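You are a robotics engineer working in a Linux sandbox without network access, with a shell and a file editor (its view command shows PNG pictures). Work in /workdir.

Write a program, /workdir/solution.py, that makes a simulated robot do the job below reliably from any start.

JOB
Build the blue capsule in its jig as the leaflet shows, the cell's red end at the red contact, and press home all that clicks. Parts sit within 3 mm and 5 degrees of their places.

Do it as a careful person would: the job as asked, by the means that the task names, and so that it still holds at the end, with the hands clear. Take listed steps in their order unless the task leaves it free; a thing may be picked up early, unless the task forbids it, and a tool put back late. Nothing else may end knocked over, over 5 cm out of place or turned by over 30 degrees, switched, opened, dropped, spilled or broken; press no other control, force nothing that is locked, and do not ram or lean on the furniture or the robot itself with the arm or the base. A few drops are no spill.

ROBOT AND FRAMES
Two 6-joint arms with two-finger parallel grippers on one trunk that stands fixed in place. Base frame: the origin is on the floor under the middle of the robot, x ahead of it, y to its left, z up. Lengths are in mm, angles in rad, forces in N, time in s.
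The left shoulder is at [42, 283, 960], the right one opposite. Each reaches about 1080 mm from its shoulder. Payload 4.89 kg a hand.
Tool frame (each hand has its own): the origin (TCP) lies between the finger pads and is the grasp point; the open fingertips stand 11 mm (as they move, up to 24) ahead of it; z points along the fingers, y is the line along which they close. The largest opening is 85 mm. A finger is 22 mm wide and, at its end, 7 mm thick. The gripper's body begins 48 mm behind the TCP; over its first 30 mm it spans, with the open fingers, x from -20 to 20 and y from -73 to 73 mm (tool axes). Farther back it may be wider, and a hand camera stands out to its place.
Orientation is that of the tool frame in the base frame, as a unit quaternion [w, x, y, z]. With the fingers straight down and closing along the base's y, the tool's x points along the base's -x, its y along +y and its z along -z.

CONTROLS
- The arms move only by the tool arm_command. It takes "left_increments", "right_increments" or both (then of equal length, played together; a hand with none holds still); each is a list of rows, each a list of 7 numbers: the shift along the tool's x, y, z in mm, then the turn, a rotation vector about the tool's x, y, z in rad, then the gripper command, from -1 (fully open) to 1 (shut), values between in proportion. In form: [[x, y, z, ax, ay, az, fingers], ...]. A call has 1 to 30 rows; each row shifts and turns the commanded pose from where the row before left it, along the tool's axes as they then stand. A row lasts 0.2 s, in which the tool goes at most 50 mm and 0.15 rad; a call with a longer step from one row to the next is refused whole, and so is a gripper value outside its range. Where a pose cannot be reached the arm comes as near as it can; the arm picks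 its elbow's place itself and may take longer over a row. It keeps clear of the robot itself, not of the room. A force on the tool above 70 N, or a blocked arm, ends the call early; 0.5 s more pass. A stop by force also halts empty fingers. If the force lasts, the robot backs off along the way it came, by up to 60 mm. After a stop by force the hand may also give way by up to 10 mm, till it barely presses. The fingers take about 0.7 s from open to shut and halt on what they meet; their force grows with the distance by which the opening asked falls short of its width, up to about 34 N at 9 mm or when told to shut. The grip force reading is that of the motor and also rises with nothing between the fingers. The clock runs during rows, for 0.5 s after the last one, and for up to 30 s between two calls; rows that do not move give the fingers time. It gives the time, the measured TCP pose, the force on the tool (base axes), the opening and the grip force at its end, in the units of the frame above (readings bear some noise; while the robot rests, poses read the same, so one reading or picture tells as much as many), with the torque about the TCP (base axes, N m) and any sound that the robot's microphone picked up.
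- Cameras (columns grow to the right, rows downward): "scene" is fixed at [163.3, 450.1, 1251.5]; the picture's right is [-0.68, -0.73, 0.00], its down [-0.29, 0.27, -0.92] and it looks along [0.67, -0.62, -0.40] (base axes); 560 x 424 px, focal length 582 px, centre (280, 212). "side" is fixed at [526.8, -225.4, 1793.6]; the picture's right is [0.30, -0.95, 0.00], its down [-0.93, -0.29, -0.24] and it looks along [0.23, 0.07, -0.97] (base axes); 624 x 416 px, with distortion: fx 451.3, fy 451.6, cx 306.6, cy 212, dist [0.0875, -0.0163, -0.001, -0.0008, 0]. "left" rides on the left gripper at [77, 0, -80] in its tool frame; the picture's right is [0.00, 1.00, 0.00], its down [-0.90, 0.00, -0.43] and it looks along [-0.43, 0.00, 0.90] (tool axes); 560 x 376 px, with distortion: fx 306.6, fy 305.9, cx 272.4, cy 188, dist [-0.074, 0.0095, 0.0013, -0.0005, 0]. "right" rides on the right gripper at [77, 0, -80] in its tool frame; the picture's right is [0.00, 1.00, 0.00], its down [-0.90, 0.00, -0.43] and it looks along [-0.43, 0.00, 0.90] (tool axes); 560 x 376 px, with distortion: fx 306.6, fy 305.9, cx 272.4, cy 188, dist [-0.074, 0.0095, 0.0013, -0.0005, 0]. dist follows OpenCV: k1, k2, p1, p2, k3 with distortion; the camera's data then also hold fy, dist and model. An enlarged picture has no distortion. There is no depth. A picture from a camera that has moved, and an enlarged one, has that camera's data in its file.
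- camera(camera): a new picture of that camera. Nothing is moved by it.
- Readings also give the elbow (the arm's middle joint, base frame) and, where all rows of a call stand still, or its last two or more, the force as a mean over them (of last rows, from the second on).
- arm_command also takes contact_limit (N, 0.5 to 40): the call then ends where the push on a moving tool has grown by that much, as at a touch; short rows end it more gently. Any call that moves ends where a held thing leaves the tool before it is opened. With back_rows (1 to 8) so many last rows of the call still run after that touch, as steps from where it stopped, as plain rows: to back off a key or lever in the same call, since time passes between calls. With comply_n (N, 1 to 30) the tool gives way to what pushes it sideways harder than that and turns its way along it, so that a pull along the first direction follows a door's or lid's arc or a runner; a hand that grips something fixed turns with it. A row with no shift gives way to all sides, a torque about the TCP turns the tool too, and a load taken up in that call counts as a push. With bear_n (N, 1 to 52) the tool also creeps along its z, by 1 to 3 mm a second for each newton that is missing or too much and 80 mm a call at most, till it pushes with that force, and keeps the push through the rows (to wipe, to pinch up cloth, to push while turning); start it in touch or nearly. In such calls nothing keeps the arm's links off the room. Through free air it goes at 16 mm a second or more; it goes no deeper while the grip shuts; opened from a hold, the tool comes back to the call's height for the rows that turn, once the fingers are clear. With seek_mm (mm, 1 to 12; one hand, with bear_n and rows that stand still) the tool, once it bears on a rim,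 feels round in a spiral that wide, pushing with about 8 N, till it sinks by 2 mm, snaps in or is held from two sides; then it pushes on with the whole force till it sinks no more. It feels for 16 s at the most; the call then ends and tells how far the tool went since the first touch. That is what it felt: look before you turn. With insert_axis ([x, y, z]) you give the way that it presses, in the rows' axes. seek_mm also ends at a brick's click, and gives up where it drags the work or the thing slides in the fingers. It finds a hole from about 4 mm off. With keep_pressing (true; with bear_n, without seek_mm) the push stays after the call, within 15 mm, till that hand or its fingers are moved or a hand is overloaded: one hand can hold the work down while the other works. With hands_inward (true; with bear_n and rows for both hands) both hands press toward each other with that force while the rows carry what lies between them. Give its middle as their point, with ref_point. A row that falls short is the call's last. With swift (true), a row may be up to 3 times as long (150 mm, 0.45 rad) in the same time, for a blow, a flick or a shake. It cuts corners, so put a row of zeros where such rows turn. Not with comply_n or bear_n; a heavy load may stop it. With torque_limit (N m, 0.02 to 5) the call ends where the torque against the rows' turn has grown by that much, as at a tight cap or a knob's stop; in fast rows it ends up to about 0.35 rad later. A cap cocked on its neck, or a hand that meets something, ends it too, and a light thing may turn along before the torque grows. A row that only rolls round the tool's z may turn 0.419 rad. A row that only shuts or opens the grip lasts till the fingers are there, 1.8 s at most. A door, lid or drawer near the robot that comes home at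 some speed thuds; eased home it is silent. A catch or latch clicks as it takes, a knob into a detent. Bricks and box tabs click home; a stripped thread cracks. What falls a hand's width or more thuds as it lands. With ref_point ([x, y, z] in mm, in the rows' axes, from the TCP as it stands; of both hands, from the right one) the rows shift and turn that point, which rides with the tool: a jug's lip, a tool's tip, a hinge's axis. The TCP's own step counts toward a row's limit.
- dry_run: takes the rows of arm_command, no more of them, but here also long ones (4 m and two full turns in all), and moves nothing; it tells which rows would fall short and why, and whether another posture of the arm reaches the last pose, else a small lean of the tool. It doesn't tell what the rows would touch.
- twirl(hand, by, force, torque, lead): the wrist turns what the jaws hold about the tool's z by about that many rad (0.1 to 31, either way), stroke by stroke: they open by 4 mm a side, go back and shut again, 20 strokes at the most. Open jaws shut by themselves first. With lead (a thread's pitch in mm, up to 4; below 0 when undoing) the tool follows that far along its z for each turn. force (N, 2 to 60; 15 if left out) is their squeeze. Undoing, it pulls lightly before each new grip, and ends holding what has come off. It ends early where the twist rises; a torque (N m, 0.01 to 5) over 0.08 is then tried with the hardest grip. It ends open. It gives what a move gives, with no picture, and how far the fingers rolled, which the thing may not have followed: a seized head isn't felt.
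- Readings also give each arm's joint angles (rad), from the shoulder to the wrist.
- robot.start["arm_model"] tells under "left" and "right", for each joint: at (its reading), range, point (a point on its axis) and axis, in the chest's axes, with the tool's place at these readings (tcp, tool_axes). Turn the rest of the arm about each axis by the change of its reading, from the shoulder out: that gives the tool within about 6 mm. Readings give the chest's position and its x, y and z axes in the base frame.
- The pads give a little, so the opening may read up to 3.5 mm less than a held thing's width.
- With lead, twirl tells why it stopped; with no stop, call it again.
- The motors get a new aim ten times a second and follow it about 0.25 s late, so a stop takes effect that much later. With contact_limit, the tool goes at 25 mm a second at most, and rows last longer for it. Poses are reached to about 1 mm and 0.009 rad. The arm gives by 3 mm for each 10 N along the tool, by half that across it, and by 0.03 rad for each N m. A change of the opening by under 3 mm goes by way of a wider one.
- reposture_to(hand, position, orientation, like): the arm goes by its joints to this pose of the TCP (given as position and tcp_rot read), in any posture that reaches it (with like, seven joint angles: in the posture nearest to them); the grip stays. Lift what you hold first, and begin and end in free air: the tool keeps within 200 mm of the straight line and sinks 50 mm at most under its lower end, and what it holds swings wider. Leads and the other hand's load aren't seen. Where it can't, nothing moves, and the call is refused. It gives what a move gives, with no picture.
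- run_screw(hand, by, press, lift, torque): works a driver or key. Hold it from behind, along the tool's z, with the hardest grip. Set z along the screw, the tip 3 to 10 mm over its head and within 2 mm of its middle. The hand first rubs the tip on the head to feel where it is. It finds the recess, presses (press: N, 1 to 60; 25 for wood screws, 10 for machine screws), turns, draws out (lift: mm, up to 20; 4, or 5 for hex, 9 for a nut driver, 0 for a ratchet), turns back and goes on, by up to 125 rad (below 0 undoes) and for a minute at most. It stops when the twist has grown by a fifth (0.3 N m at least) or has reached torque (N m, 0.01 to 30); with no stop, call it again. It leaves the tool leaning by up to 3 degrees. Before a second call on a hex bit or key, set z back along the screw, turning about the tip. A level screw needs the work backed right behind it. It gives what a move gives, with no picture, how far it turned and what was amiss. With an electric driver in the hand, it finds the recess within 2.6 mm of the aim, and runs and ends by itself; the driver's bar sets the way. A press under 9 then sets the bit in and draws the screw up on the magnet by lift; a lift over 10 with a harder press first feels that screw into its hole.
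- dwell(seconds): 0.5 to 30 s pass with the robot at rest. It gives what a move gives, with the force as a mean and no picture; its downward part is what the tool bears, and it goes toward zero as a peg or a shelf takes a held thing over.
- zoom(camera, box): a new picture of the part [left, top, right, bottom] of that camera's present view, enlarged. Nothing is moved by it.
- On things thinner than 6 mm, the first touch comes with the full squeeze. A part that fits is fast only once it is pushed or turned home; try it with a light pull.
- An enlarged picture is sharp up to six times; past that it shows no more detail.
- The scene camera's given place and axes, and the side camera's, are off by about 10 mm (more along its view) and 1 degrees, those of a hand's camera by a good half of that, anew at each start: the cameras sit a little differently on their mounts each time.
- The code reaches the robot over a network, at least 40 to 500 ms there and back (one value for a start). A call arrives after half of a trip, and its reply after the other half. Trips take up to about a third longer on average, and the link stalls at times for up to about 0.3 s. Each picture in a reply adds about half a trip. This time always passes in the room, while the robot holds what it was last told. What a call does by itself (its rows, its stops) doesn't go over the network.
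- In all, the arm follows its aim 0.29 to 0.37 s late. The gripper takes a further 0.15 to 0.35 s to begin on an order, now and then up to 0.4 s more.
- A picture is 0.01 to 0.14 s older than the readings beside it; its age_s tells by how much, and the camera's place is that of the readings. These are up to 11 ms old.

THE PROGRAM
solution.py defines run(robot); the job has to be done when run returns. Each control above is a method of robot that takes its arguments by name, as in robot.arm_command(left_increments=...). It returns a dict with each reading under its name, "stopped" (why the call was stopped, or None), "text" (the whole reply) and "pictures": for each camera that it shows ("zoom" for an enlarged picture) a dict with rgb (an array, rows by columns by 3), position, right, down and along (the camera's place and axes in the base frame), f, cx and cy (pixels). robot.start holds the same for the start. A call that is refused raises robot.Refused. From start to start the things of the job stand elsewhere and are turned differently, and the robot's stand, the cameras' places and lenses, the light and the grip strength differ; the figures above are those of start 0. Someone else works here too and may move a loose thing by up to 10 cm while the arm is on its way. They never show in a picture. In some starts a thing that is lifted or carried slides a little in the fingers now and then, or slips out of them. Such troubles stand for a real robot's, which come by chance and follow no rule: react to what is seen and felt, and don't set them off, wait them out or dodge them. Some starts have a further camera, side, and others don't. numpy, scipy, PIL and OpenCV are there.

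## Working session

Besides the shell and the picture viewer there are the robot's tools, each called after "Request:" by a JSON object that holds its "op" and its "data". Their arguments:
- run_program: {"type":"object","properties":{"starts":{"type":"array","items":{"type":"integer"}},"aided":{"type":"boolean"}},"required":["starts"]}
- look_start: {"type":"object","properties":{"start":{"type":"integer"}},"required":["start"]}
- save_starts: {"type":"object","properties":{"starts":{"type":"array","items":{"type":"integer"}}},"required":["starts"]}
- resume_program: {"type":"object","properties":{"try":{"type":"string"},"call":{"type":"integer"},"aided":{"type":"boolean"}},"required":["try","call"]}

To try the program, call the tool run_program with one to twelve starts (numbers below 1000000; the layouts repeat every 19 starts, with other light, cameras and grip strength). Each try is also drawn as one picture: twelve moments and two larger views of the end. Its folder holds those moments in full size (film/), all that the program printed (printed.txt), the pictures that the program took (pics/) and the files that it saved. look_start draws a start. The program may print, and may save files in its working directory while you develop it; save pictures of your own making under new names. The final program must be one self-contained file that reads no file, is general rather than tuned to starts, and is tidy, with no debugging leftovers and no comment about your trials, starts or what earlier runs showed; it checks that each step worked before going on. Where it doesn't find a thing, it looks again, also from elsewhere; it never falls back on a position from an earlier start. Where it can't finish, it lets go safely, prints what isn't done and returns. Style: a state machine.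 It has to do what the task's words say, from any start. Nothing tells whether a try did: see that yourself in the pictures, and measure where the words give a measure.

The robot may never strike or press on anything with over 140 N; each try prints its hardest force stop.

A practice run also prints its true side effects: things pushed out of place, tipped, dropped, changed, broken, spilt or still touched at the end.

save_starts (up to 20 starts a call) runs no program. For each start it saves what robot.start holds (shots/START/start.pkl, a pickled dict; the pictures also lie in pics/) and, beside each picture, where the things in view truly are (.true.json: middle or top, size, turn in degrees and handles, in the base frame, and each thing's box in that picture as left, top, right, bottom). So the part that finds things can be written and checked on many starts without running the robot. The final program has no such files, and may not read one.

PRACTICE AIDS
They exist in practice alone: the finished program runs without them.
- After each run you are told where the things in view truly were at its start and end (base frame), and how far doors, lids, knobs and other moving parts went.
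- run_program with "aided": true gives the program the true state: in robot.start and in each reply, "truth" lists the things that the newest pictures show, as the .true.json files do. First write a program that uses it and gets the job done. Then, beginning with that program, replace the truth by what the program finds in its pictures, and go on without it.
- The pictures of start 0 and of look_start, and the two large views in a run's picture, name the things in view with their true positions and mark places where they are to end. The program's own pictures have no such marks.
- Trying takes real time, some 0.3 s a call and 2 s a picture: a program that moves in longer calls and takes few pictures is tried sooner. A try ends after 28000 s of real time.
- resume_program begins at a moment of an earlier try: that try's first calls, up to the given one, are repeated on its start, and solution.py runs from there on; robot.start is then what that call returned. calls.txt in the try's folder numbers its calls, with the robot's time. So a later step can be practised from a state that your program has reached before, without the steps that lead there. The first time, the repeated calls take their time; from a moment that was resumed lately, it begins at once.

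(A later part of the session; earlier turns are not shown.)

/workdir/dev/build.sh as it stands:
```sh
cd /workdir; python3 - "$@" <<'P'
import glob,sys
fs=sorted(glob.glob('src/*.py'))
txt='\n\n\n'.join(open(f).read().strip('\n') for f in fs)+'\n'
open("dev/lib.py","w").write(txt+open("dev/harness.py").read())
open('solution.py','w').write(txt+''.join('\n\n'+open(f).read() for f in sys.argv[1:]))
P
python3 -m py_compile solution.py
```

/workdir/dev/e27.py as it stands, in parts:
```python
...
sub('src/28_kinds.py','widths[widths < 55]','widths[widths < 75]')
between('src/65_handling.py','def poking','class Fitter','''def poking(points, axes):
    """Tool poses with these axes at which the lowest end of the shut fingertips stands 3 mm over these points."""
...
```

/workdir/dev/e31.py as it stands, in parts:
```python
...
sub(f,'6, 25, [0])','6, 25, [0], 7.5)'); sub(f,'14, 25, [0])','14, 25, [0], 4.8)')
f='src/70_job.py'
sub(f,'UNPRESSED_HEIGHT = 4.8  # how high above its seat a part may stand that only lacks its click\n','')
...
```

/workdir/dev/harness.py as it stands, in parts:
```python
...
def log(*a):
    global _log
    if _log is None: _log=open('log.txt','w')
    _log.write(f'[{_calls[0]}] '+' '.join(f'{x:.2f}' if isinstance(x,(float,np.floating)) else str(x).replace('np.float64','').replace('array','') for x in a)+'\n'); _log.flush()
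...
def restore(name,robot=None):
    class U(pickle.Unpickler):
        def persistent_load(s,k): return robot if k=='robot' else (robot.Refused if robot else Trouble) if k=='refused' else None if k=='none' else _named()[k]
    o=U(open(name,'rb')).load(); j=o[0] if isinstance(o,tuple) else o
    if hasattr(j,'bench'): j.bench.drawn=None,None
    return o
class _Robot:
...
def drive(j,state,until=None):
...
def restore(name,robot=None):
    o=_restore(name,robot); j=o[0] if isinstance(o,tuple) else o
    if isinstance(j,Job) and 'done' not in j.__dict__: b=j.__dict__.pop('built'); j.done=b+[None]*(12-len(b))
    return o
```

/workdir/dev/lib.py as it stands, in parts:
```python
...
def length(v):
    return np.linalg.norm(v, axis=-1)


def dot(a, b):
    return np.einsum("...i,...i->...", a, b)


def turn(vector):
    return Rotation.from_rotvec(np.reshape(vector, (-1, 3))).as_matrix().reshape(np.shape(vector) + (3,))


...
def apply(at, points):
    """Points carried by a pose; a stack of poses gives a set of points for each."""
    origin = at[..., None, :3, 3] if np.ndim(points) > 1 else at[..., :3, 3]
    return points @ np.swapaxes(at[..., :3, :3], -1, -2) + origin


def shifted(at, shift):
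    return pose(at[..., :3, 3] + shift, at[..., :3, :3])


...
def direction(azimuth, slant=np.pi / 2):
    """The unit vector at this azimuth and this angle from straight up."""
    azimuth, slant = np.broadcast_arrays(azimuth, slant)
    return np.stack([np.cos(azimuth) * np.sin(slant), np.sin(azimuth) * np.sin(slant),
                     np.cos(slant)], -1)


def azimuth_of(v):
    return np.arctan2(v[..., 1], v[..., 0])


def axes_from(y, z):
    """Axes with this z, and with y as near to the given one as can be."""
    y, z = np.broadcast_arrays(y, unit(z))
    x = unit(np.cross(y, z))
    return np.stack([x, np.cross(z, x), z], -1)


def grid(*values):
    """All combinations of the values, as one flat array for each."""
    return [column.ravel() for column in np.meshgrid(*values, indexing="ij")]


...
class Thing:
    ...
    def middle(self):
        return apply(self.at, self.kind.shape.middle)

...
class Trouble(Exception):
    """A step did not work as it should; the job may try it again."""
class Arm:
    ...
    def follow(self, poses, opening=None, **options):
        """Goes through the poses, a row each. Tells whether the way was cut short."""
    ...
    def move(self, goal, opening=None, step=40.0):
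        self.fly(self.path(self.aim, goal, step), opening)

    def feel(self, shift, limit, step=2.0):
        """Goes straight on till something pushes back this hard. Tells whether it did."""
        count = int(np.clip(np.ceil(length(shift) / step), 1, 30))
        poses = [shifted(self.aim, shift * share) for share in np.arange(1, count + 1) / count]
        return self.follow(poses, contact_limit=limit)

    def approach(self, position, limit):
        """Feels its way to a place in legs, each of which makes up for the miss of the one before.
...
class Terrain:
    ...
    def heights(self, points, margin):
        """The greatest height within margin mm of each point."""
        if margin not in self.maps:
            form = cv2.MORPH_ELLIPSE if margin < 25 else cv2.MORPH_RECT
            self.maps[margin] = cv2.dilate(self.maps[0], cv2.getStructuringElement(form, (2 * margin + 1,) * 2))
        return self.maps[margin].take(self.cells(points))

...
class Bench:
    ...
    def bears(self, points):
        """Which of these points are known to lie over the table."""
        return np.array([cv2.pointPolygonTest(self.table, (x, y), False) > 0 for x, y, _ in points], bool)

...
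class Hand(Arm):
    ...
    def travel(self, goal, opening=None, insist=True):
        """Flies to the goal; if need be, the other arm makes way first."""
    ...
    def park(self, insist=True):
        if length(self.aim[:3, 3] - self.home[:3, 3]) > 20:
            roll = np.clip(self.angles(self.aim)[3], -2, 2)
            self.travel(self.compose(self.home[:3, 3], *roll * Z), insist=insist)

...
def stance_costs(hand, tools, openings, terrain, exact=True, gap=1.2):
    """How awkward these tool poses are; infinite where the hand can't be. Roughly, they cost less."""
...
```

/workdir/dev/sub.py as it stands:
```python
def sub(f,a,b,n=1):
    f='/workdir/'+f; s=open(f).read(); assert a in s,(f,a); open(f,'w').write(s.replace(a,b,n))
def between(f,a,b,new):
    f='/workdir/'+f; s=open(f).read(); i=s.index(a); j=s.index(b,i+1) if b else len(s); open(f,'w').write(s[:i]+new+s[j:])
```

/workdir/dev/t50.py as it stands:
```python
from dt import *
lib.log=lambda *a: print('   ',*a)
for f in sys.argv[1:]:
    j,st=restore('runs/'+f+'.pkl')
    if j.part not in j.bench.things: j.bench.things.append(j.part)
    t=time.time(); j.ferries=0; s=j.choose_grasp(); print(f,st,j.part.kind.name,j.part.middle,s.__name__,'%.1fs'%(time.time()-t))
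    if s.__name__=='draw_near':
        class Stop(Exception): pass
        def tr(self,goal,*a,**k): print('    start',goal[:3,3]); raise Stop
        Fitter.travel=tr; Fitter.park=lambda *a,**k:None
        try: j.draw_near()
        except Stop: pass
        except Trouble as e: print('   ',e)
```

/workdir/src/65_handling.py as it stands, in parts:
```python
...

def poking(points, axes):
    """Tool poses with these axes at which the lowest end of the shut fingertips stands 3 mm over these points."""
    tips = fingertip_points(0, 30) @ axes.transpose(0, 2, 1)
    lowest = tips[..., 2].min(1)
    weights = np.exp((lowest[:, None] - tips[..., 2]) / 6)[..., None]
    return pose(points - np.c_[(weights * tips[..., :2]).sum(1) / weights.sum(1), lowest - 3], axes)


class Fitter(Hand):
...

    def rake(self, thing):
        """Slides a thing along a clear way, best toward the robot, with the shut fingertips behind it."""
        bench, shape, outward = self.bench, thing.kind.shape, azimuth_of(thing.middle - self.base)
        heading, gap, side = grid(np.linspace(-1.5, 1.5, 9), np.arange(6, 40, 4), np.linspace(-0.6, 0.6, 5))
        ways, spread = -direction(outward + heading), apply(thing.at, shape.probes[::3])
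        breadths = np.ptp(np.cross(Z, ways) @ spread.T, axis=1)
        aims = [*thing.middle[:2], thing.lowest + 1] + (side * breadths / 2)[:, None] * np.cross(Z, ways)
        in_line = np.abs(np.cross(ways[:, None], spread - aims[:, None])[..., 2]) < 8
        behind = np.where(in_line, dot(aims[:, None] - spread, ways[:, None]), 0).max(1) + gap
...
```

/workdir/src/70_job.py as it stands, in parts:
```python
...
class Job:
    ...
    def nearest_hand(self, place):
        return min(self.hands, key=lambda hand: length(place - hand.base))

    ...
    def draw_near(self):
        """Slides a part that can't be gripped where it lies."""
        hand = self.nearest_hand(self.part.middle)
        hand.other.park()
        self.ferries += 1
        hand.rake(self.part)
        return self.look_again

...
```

```bash
cd /workdir/dev; export OMP_NUM_THREADS=1; cat > e32.py <<'E'
from sub import *
between('src/65_handling.py','    def rake(self, thing):',None,'''    def best_stroke(self, thing):
        """How to slide a thing along a clear way, best toward the robot, with the shut fingertips; None if it can't.

        They begin a gap behind it or, where there is no room for that, with no gap on top of it.
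        """
        bench, outward = self.bench, azimuth_of(thing.middle - self.base)
        heading, gap, side = grid(np.linspace(-1.5, 1.5, 9), np.r_[0, 6:40:4], np.linspace(-0.6, 0.6, 5))
        ways, spread = -direction(outward + heading), apply(thing.at, thing.kind.shape.probes[::3])
        breadths = np.ptp(np.cross(Z, ways) @ spread.T, axis=1)
        aims = [*thing.middle[:2], thing.lowest + 1] + (side * breadths / 2)[:, None] * np.cross(Z, ways)
        in_line = np.abs(np.cross(ways[:, None], spread - aims[:, None])[..., 2]) < 8
        aims -= (np.where(in_line, dot(aims[:, None] - spread, ways[:, None]), 0).max(1) + gap)[:, None] * ways
        aims[gap == 0] = *thing.middle[:2], bench.terrain().heights(thing.middle, 2)
        veer, slant = grid([-1.4, -0.7, 0, 0.7, 1.4], [0.4, 0.6, 0.8])
        leans = axes_from(direction(outward + np.pi / 2), np.r_[[-Z], direction(outward + veer, np.pi - slant)])
        line, lean, roll = grid(np.arange(len(aims)), np.arange(len(leans)), np.linspace(-2.8, 2.8, 5))
        tools = poking(aims[line], leans[lean] @ turn(roll[:, None] * Z))
        heading, gap, side, ways = heading[line], gap[line], side[line], ways[line]
        costs = stance_costs(self, tools, [0], bench.terrain()) + np.where(gap, 0.05 * gap, 9) + 7 * side ** 2
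        free = np.lexsort((costs, heading)).reshape(9, -1)[:, :300].ravel()  # the cheapest for each heading
        terrain, strokes = bench.terrain(but=[thing]), np.zeros(len(tools))
        spread = spread[terrain.heights(spread, 8) < thing.lowest + 4]
        free = free[np.isfinite(costs[free]) & (len(spread) > 0)]
        for stroke in range(10, 81, 10):
            shifts = stroke * ways[free]
            free = free[np.isfinite(stance_costs(self, shifted(tools[free], shifts), [0], terrain))
                        & (terrain.heights(spread + shifts[:, None], 4) < thing.lowest + 4).all(1)
                        & bench.bears(thing.middle + shifts)]
            strokes[free] = stroke
        costs += np.where(strokes >= 30, -(1 + 4 * np.cos(heading)) * strokes / 80, np.inf)
        if not np.isfinite(costs.min()):
            return None
        log('  rake', costs.min(), *(each[costs.argmin()] for each in (ways, strokes, gap, lean, roll, side)))
        return Stroke(*(each[costs.argmin()] for each in (tools, ways, strokes, gap, side)))

    def rake(self, thing, stroke):
        """Slides a thing, and guesses where it then lies."""
        self.travel(shifted(stroke.tool, 30 * Z), 0)
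        if self.approach(stroke.tool[:3, 3], 4):
            if not stroke.gap and self.feel(-7 * Z, 2, step=1):
                self.follow([shifted(self.aim, -1.5 * Z)])
            self.feel(stroke.length * stroke.way, 6, step=5)
            slid = max(stroke.way @ (self.at - stroke.tool)[:3, 3] - 8, 0)
            thing.at = shifted(thing.at, stroke.way * slid / (1 + 3 * stroke.side ** 2 if stroke.gap else 2))
        self.move(shifted(self.aim, 30 * Z - 5 * stroke.way), step=6)
''')
sub('src/65_handling.py','''def poking(''','''Stroke = collections.namedtuple("Stroke", "tool way length gap side")


def poking(''')
sub('src/70_job.py','''        hand = self.nearest_hand(self.part.middle)
        hand.other.park()
        self.ferries += 1
        hand.rake(self.part)
''','''        hand, part = self.nearest_hand(self.part.middle), self.part
        self.ferries += 1
        stroke = hand.best_stroke(part)
        if not stroke:
            self.bench.things.remove(part)
            raise Trouble(f"there is no way to take the {part.kind.name}")
        hand.other.park()
        hand.rake(part, stroke)
''')
E
python e32.py; cd ..; bash dev/build.sh dev/harness.py dev/drops.py; grep -l "  rake" runs/03[2459]_*/log.txt | while read f; do grep -B3 "  rake" $f | grep -E "located|rake" | head -2 | sed "s|^|${f:5:12} |" | cut -c1-130; done;  python dev/t50.py 039_start244/s0306 039_start245/s0434 037_start222/s0262 037_start223/s0654
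```

```text
032_start157 [395]   located upper shell [1065.4 -415.3  739.5] yaw -116.1 tilt 0.6 0.95 moved [-0.9  -0.15  1.09]
032_start157 [395]   rake -0.33 [-0.93 -0.37 -0.  ] 80.00 46.00 0.80
032_start161 [391]   located upper shell [ 921.2 -312.6  739.6] yaw -97.8 tilt 0.6 0.90 moved [ 0.63 -1.    1.05]
032_start161 [391]   rake 2.23 [-0.97  0.25 -0.  ] 30.00 50.00 0.40
032_start169 [367]   located upper shell [1041.7 -428.2  739.6] yaw -51.1 tilt 0.3 0.99 moved [-0.68 -0.07  0.85]
032_start169 [367]   rake -0.97 [-0.93 -0.36 -0.  ] 80.00 54.00 0.60
034_start188 [499]   located upper shell [1041.8 -426.6  739.1] yaw -51.2 tilt 0.4 0.98 moved [0.38 0.2  0.72]
034_start188 [499]   rake -2.70 [-1.    0.01 -0.  ] 80.00 64.90 0.60 0.00 0.00
035_start176 [369]   located upper shell [1063.7 -416.5  739.2] yaw -116.2 tilt 0.5 0.99 moved [-0.3   0.57  1.27]
035_start176 [369]   rake -1.12 [-0.93 -0.37 -0.  ] 80.00 46.35 0.80 0.00 0.30
035_start195 [754]   located upper shell [1064.2 -415.4  739.2] yaw -116.1 tilt 0.3 0.98 moved [-1.09 -0.14  0.56]
035_start195 [754]   rake -1.35 [-0.93 -0.37 -0.  ] 80.00 42.32 0.80 0.00 0.30
035_start196 [629]   located upper shell [ 807.2 -245.1  754.7] yaw -90.0 tilt 5.6 0.65 moved [  0.31   0.83 -32.94]
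035_start196 [629]   rake 0.10 [-0.21 -0.98 -0.  ] 80.00 6.00 0.00 0.00 -0.60
035_start199 [516]   located beeper module [810.6 -11.8 788.4] yaw 54.0 tilt 131.1 0.44 moved [-33.17  -5.26  -8.59]
035_start199 [516]   rake 0.58 [-0.65 -0.76 -0.  ] 30.00 45.02 0.00 1.40 0.00
039_start221 [761]   located push pin [1035.7 -151.6  746.4] yaw 12.7 tilt 89.4 0.87 moved [ 1.61 -1.94 -0.13]
039_start221 [761]   rake 5.94 [-0.34  0.94 -0.  ] 80.00 6 6 1.40 0.60
039_start244/s0306 recover drying cartridge [868.598 -82.743 746.952] draw_near 3.9s
      rake 4.244783098583193 [-0.923 -0.385 -0.   ] 80.0 0 7 0.0 0.0
    start [865.952 -83.846 813.393]
039_start245/s0434 recover drying cartridge [ 793.506 -167.975  758.919] draw_near 3.5s
    there is no way to take the drying cartridge
037_start222/s0262 draw_near cell [1059.251  -35.256  748.673] draw_near 3.5s
    there is no way to take the cell
037_start223/s0654 recover beeper module [ 825.024 -172.518  760.98 ] draw_near 6.5s
    there is no way to take the beeper module
```

```bash
cd /workdir; export OMP_NUM_THREADS=1; python dev/t50.py 032_start157/s0395 032_start169/s0367 034_start188/s0499 035_start176/s0369 035_start195/s0754 039_start221/s0761; sed -n '/^\[761\]/,/^\[800\]/p' runs/039_start221/log.txt | grep -v STATE | cut -c1-150 | head; ls dev; cat dev/resume.py 2>/dev/null | head -30
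```

```text
032_start157/s0395 draw_near upper shell [1065.518 -415.332  752.496] draw_near 1.6s
      rake 1.0175051039308993 [-1.    -0.005 -0.   ] 60.0 22 8 0.0 0.6
    start [1086.477 -471.629  799.164]
      plan 5.7437240311745015 best 1.7129402606126274 right w 63.0 tilt 34.37746770784939 tip [34.337  0.772  8.88 ] FERRY [ 660.  -130.   740.3] yaw 61.4 tilt 0.3
032_start169/s0367 draw_near upper shell [1041.719 -428.193  752.637] pick 1.1s
      plan 4.874592193288433 best 1.6927986302115952 right w 63.0 tilt 34.37746770784939 tip [26.064  0.951  8.449] FERRY [ 660.1 -120.1  740.1] yaw 61.3 tilt 0.4
034_start188/s0499 draw_near upper shell [1041.916 -426.548  752.144] pick 1.2s
035_start176/s0369 draw_near upper shell [1063.799 -416.602  752.215] draw_near 1.1s
      rake -0.10283291253500337 [-0.929 -0.369 -0.   ] 80.0 18 8 0.0 0.6
    start [1092.306 -453.782  798.928]
035_start195/s0754 draw_near upper shell [1064.223 -415.484  752.249] draw_near 1.1s
      rake 0.40144502397561777 [-0.929 -0.371 -0.   ] 80.0 18 8 0.0 0.6
    start [1092.779 -452.615  799.026]
039_start221/s0761 draw_near push pin [1033.163 -140.753  746.52 ] draw_near 2.9s
      rake 5.46350925952923 [-0.961 -0.276 -0.   ] 80.0 0 8 2.8 0.0
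    start [1027.316 -141.329  812.886]
[761]   located push pin [1035.7 -151.6  746.4] yaw 12.7 tilt 89.4 0.87 moved [ 1.61 -1.94 -0.13]
[761]   rake 5.94 [-0.34  0.94 -0.  ] 80.00 6 6 1.40 0.60
[773]   located push pin [1020.1  -75.4  761.5] yaw -75.8 tilt 179.2 0.74 moved [-1.47 33.03  3.86]
[773]   plan 6.00 best 4.33 right w 12.00 tilt 34.38 tip [-1.02  3.65 13.72] FERRY [739.9 -89.9 761.8] yaw 36.7 tilt 179.2
[775]   hover support 0.93
[780]   took 4.80 12.00
[783]    reply {'contact_limit': 3} stopped in row 10 (right hand)
[783]     lower 3 [ 0.31  0.52 -0.44] F [ 0.5 -0.7 -0.4]
[791]   located push pin [739.6 -88.6 762. ] yaw 58.4 tilt 179.8 0.84 moved [-0.77  0.87  0.63]
[791]   plan 7.07 best 4.33 left w 13.92 tilt 56.33 tip [-6.92  1.85 11.86] FERRY [729.7 -85.7 756.4] yaw -112.5 tilt 90.0
L207.pkl
ba.py
base.py
build.sh
cal.pkl
cal_all.py
clean_v1.py
clean_v2.py
clean_v3.py
collect1.py
collect2.py
collect3.py
drops.py
dt.py
e1.py
e10.py
e11.py
e12.py
e13.py
e14.py
e15.py
e16.py
e17.py
e18.py
e19.py
e2.py
e20.py
e21.py
e22.py
e23.py
e24.py
e25.py
e26.py
e27.py
e28.py
e29.py
e3.py
e30.py
e31.py
e32.py
e4.py
e5.py
e6.py
e7.py
e8.py
e9.py
final.sh
fit_parts.py
fit_shell.py
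full.py
grip_ortho.py
harness.py
ins.py
lg.sh
lib.py
m.png
m2.png
mem.txt
mont.py
ortho.py
paints.py
poses.pkl
res.sh
spin_guard.py
spin_guard.txt
src_v1
src_v2
src_v3
sub.py
sv.sh
t1.py
t10.py
t11.py
t12.py
t13.py
t14.py
t15.py
t16.py
t17.py
t18.py
t19.py
t2.py
t20.py
t21.py
t22.py
t23.py
t24.py
t25.py
t26.py
t27.py
t28.py
t29.py
t3.py
t30.py
t31.py
t32.py
t33.py
t34.py
t35.py
t36.py
t37.py
t38.py
t39.py
t4.py
t40.py
t41.py
t42.py
t5.py
t50.py
t51.py
t52.py
t6.py
t7.py
t8.py
t9.py
tickets
truth.py
x1.py
x2.py
x3.py
x4.py
x5.py
```

```bash
cd /workdir/dev; export OMP_NUM_THREADS=1; python - <<'E'
from sub import *
sub('src/65_handling.py','''        aims = [*thing.middle[:2], thing.lowest + 1] + (side * breadths / 2)[:, None] * np.cross(Z, ways)
''','''        aims = ([*thing.middle[:2], thing.lowest + 0.09 * thing.kind.shape.radius]
                + (side * breadths / 2)[:, None] * np.cross(Z, ways))
''')
sub('src/65_handling.py','np.r_[0, 6:40:4], np.linspace(-0.6, 0.6, 5)','np.r_[0, 6:31:4], np.linspace(-0.6, 0.6, 7)')
E
cd ..; bash dev/build.sh dev/harness.py dev/drops.py; python dev/t50.py 032_start157/s0395 035_start176/s0369 035_start195/s0754 039_start244/s0306; cat dev/res.sh; ls runs/039_start244/s03{0,1}* runs/039_start243/s05{0,1}* runs/039_start221/s08[89]* runs/039_start246/s015*
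```

```text
032_start157/s0395 draw_near upper shell [1065.518 -415.332  752.496] draw_near 1.5s
      rake -1.9984112061582917 [-0.929 -0.37  -0.   ] 80.0 18 9 0.0 0.19999999999999996
    start [1108.038 -411.848  805.838]
035_start176/s0369 draw_near upper shell [1063.799 -416.602  752.215] draw_near 1.1s
      rake -2.014766860938234 [-0.929 -0.369 -0.   ] 80.0 18 9 0.0 0.19999999999999996
    start [1106.332 -413.171  805.602]
035_start195/s0754 draw_near upper shell [1064.223 -415.484  752.249] draw_near 1.1s
      rake -2.0102566997971643 [-0.929 -0.371 -0.   ] 80.0 18 9 0.0 0.19999999999999996
    start [1106.775 -411.98   805.7  ]
039_start244/s0306 recover drying cartridge [868.598 -82.743 746.952] draw_near 3.5s
      rake 4.244783098583193 [-0.923 -0.385 -0.   ] 80.0 0 7 0.0 0.0
    start [865.952 -83.846 813.393]
# res.sh TRY CALL [until-expr] [setup-code]
cd /workdir; cat > dev/x2.py <<P
def run(robot):
    r=_Robot(robot); _calls[0]=$2
    j,s=restore('/workdir/runs/$1/s%04d.pkl'%$2,r)
    ${4:-pass}
    drive(j,getattr(j,s),lambda j,s:${3:-False})
P
bash dev/build.sh dev/harness.py dev/x2.py
runs/039_start221/s0886.pkl
runs/039_start221/s0888.pkl
runs/039_start221/s0891.pkl
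runs/039_start221/s0899.pkl
runs/039_start243/s0503.pkl
runs/039_start243/s0509.pkl
runs/039_start243/s0511.pkl
runs/039_start244/s0300.pkl
runs/039_start244/s0306.pkl
runs/039_start244/s0308.pkl
runs/039_start246/s0151.pkl
runs/039_start246/s0157.pklls: cannot access 'runs/039_start244/s031*': No such file or directory
```

```bash
cd /workdir; cat > dev/x2.py <<'P'
CASES=[('039_start244',300),('039_start246',151),('039_start243',503),('039_start221',899)]
def run(robot):
    r=_Robot(robot)
    def miss(c):
        j,s=restore('/workdir/runs/%s/s%04d.pkl'%c,r)
        return sum(length(np.array(h.reply[h.name+'_position'])-robot.start[h.name+'_position']) for h in j.hands)
    c=min(CASES,key=miss); _calls[0]=c[1]
    j,s=restore('/workdir/runs/%s/s%04d.pkl'%c,r); j.presses=0; j.troubles=j.searches=0; n=len(j.built)
    drive(j,getattr(j,s),lambda j,s:len(j.built)>n or j.troubles>2 or j.searches>2)
    print(c,'built',n,'->',len(j.built))
P
bash dev/build.sh dev/harness.py dev/x2.py
```

```text
(no output)
```

Request:
{"op": "resume_program", "data": {"try": "039_start246", "call": 151}}

```text
start 246: the program ran to its end; ended at 288 s after 19 calls; force stops 0; side effects: none; picture: runs/040_start246/film.png
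truly, at the start (base frame, mm): rubber buffer middle [632.0, 188.0, 758.0], turned 52.0 degrees; rubber buffer middle [828.0, 186.0, 769.0], turned 88.0 degrees; brass sensor middle [760.0, 48.0, 757.0], turned -146.0 degrees; drying cartridge middle [900.0, 112.0, 758.0], turned 110.0 degrees; logger board middle [699.0, -125.0, 747.0], turned 136.0 degrees; green cell middle [848.0, 63.0, 749.0], turned -161.0 degrees; radio module middle [704.0, -11.0, 748.0], turned -86.0 degrees; beeper module middle [925.0, -113.0, 748.0], turned -38.0 degrees; upper shell middle [799.0, -493.0, 753.0], turned -179.0 degrees; push pin middle [883.0, -56.0, 751.0], turned 128.0 degrees; push pin middle [621.0, -161.0, 751.0], turned -120.0 degrees; rubber bung middle [630.0, -7.0, 747.0], turned -73.0 degrees; kitting block middle [738.0, -340.0, 749.0], turned -90.0 degrees; lower shell middle [808.0, -95.0, 771.0], turned -90.0 degrees; kitting block middle [788.0, 170.0, 749.0], turned -90.0 degrees
truly, at the end (base frame, mm): rubber buffer middle [632.0, 188.0, 758.0], turned 52.0 degrees; rubber buffer middle [828.0, 186.0, 769.0], turned 88.0 degrees; brass sensor middle [760.0, 48.0, 757.0], turned -146.0 degrees; drying cartridge middle [900.0, 112.0, 758.0], turned 110.0 degrees; logger board middle [699.0, -125.0, 747.0], turned 136.0 degrees; green cell middle [808.0, -71.0, 763.0], turned -91.0 degrees; radio module middle [704.0, -11.0, 748.0], turned -86.0 degrees; beeper module middle [925.0, -113.0, 748.0], turned -38.0 degrees; upper shell middle [799.0, -493.0, 753.0], turned -179.0 degrees; push pin middle [883.0, -56.0, 751.0], turned 128.0 degrees; push pin middle [621.0, -161.0, 751.0], turned -120.0 degrees; rubber bung middle [630.0, -7.0, 747.0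], turned -73.0 degrees; lower shell middle [808.0, -95.0, 771.0], turned -90.0 degrees; kitting block middle [738.0, -340.0, 749.0], turned -90.0 degrees; kitting block middle [788.0, 170.0, 749.0], turned -90.0 degrees; capsule leaflet middle [1056.0, 30.0, 873.0], turned -91.0 degrees
check: the cell is not seen in its seat
('039_start246', 151) built 0 -> 1
```

Request:
{"op": "resume_program", "data": {"try": "039_start244", "call": 300}}

```text
start 244: the program ran to its end; ended at 763 s after 163 calls; force stops 0; side effects: none; picture: runs/041_start244/film.png
truly, at the start (base frame, mm): rubber buffer middle [735.0, -122.0, 758.0], turned -134.0 degrees; rubber buffer middle [1039.0, -260.0, 758.0], turned -10.0 degrees; brass sensor middle [875.0, 165.0, 757.0], turned -17.0 degrees; drying cartridge middle [819.0, 121.0, 758.0], turned 49.0 degrees; logger board middle [866.0, -434.0, 763.0], turned -178.0 degrees; green cell middle [794.0, -143.0, 749.0], turned 127.0 degrees; radio module middle [900.0, -92.0, 748.0], turned -69.0 degrees; beeper module middle [734.0, -579.0, 760.0], turned -20.0 degrees; upper shell middle [986.0, -635.0, 753.0], turned -142.0 degrees; push pin middle [764.0, -380.0, 751.0], turned -116.0 degrees; push pin middle [764.0, -244.0, 751.0], turned -155.0 degrees; rubber bung middle [937.0, -492.0, 747.0], turned 51.0 degrees; kitting block middle [792.0, -500.0, 749.0], turned -88.0 degrees
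truly, at the end (base frame, mm): rubber buffer middle [735.0, -122.0, 758.0], turned -134.0 degrees; rubber buffer middle [1039.0, -260.0, 758.0], turned -10.0 degrees; brass sensor middle [908.0, -273.0, 768.0], turned 143.0 degrees; drying cartridge middle [908.0, -297.0, 769.0], turned -58.0 degrees; logger board middle [866.0, -434.0, 763.0], turned -178.0 degrees; green cell middle [908.0, -221.0, 763.0], turned -90.0 degrees; radio module middle [900.0, -92.0, 748.0], turned -69.0 degrees; beeper module middle [734.0, -579.0, 760.0], turned -20.0 degrees; upper shell middle [986.0, -635.0, 753.0], turned -142.0 degrees; push pin middle [764.0, -380.0, 751.0], turned -116.0 degrees; push pin middle [764.0, -244.0, 751.0], turned -155.0 degrees; rubber bung middle [937.0, -492.0, 747.0], turned 51.0 degrees; lower shell middle [908.0, -245.0, 771.0], turned -90.0 degrees; kitting block middle [891.0, 35.0, 749.0], turned -92.0 degrees; kitting block middle [792.0, -500.0, 749.0], turned -88.0 degrees; capsule leaflet middle [1190.0, -125.0, 873.0], turned -93.0 degrees
pick: the fingers met something beside the drying cartridge
pick: the grip on the drying cartridge failed
('039_start244', 300) built 2 -> 3
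```

```bash
cd /workdir; for d in runs/04[01]_*; do echo == $d; grep -v 'STATE\|creep\|stock' $d/log.txt | cut -c1-160 | head -30; done
```

```text
== runs/040_start246
[157]   located cell [807.9 -39.9 768.9] yaw -1.1 tilt 90.1 0.67 moved [ 0.56 -0.51 10.12]
[159]    reply {'contact_limit': 30} heard: snap
[159]     press 30 -7.18 F [-3.8 -1.4 18. ]
[161]   seated? 0.70 (([ 0.15, -2.97,  4.94]), (0.28398009754413406)) False
[161] TROUBLE the cell is not seen in its seat
[170]   located cell [807.3 -39.6 763.1] yaw -0.6 tilt 90.1 0.56 moved [-0.4   0.29 -5.85]
== runs/041_start244
[306]   located drying cartridge [855.6 -70.4 746.9] yaw 44.9 tilt 89.8 0.82 moved [-0.45  0.42  0.44]
[306]   rake 4.24 [-0.92 -0.38 -0.  ] 80.00 0 7 0.00 0.00
[311]    reply {'contact_limit': 2} stopped in row 6 (right hand)
[320]   located drying cartridge [852.6 -71.3 746.6] yaw 46.0 tilt 90.0 0.75 moved [29.78 12.73 -0.42]
[320]   plan 22.96 best 2.63 right w 39.00 tilt 0.00 tip [ -3.91 -13.46  21.  ] FERRY [ 783.4 -196.8  746.8] yaw 158.5 tilt 90.0
[323]   hover support 0.99
[326]    reply {'contact_limit': 5} stopped in row 2 (right hand)
[327] TROUBLE the fingers met something beside the drying cartridge
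[336]   located drying cartridge [852.4 -71.4 746.5] yaw 46.1 tilt 89.9 0.83 moved [-0.11 -0.04 -0.01]
[336]   plan 22.93 best 2.63 right w 39.00 tilt 0.00 tip [-10.08  -9.8   20.81] FERRY [ 783.5 -196.8  746.7] yaw 158.6 tilt 89.9
[338]   hover support 0.98
[344] TROUBLE the grip on the drying cartridge failed
[353]   located drying cartridge [846.1 -59.  746.9] yaw 48.0 tilt 90.3 0.84 moved [-6.12 12.68  0.24]
[353]   rake 4.85 [-0.92 -0.4  -0.  ] 80.00 0 13 2.80 0.00
[358]    reply {'contact_limit': 2} stopped in row 7 (right hand)
[367]   located drying cartridge [ 867.5 -118.   782.8] yaw 170.8 tilt 160.3 0.00 moved [ 37.52 -36.79  19.06]
[387]   located drying cartridge [840.3 -60.3 747.4] yaw 48.4 tilt 90.4 0.86 moved [0.14 0.32 0.14]
[387]   plan 8.98 best 2.63 right w 24.00 tilt 0.00 tip [ 3.35 -5.   31.58] FERRY [ 777.7 -193.2  747. ] yaw 138.4 tilt 90.4
[389]   hover support 0.95
[394]   took 13.40 24.00
[396]    reply {'contact_limit': 3} stopped in row 10 (right hand)
[396]     lower 3 [-0.44  0.94 -0.11] F [ 0.2 -0.2 -0.2]
[404]   located drying cartridge [ 804.7 -174.9  746.9] yaw -73.8 tilt 90.1 0.86 moved [-2.2  -0.62  0.1 ]
[404]   plan 0.20 best 2.63 right w 15.00 tilt 0.00 tip [ 4.5  -0.55 18.01] FERRY [792.2 -92.1 746.8] yaw -6.3 tilt 90.1
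[406]   hover support 0.95
[411]   took 13.50 15.00
[413]    reply {'contact_limit': 3} stopped in row 10 (right hand)
[413]     lower 3 [1.25 0.94 0.22] F [ 0.2 -0.9  0.1]
[421]   located drying cartridge [793.6 -91.  746.8] yaw -7.8 tilt 90.1 0.82 moved [ 0.06  0.2  -0.16]
[421]   plan 6.89 best 2.63 left w 14.00 tilt 34.11 tip [ 1.04  1.8  13.01] FERRY [ 790.  -110.   775.7] yaw 150.0 tilt 180.0
```

```bash
cd /workdir; ls dev dev/src* ; cat dev/final.sh dev/build.sh; wc -l dev/src/* 2>/dev/null; ps aux | grep spin_guard | head
```

```text
## 08:30 v2 = dev/clean_v2.py: sunk_share penalty (upside-down bung, lid vs lower shell), lid upside down -> give up, rotvec chkfinite (scipy hangs on inf). next unaided starts from 202
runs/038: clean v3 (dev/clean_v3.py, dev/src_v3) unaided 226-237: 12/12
dev:
L207.pkl
ba.py
base.py
build.sh
cal.pkl
cal_all.py
clean_v1.py
clean_v2.py
clean_v3.py
collect1.py
collect2.py
collect3.py
drops.py
dt.py
e1.py
e10.py
e11.py
e12.py
e13.py
e14.py
e15.py
e16.py
e17.py
e18.py
e19.py
e2.py
e20.py
e21.py
e22.py
e23.py
e24.py
e25.py
e26.py
e27.py
e28.py
e29.py
e3.py
e30.py
e31.py
e32.py
e4.py
e5.py
e6.py
e7.py
e8.py
e9.py
final.sh
fit_parts.py
fit_shell.py
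full.py
grip_ortho.py
harness.py
ins.py
lg.sh
lib.py
m.png
m2.png
mem.txt
mont.py
ortho.py
paints.py
poses.pkl
res.sh
spin_guard.py
spin_guard.txt
src_v1
src_v2
src_v3
sub.py
sv.sh
t1.py
t10.py
t11.py
t12.py
t13.py
t14.py
t15.py
t16.py
t17.py
t18.py
t19.py
t2.py
t20.py
t21.py
t22.py
t23.py
t24.py
t25.py
t26.py
t27.py
t28.py
t29.py
t3.py
t30.py
t31.py
t32.py
t33.py
t34.py
t35.py
t36.py
t37.py
t38.py
t39.py
t4.py
t40.py
t41.py
t42.py
t5.py
t50.py
t51.py
t52.py
t6.py
t7.py
t8.py
t9.py
tickets
truth.py
x1.py
x2.py
x3.py
x4.py
x5.py

dev/src_v1:
10_geometry.py
20_shapes.py
25_models.py
27_gripper.py
28_kinds.py
30_vision.py
35_recognise.py
40_arm.py
45_bench.py
50_hand.py
55_scout.py
60_grasping.py
65_handling.py
68_steps.py
70_job.py

dev/src_v2:
10_geometry.py
20_shapes.py
25_models.py
27_gripper.py
28_kinds.py
30_vision.py
35_recognise.py
40_arm.py
45_bench.py
50_hand.py
55_scout.py
60_grasping.py
65_handling.py
68_steps.py
70_job.py

dev/src_v3:
10_geometry.py
20_shapes.py
25_models.py
27_gripper.py
28_kinds.py
30_vision.py
35_recognise.py
40_arm.py
45_bench.py
50_hand.py
55_scout.py
60_grasping.py
65_handling.py
68_steps.py
70_job.py
cd /workdir; python3 - <<'P'
import glob,re
txt='\n\n\n'.join(open(f).read().strip('\n') for f in sorted(glob.glob('src/*.py')))+'\n'
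txt=''.join(l for l in txt.splitlines(True) if not re.match(r'\s*(log|shots|keep)\(',l))
assert not re.search(r'(?<![\w.])(log|shots|keep)\(',txt)
open('solution.py','w').write(txt); print(len(txt.splitlines()),'lines; longest',max(map(len,txt.splitlines())))
P
python3 -m py_compile solution.py
cd /workdir; python3 - "$@" <<'P'
import glob,sys
fs=sorted(glob.glob('src/*.py'))
txt='\n\n\n'.join(open(f).read().strip('\n') for f in fs)+'\n'
open("dev/lib.py","w").write(txt+open("dev/harness.py").read())
open('solution.py','w').write(txt+''.join('\n\n'+open(f).read() for f in sys.argv[1:]))
P
python3 -m py_compile solution.py
agent     2455  0.0  0.0   4320  2636 ?        S    11:15   0:00 grep spin_guard
```

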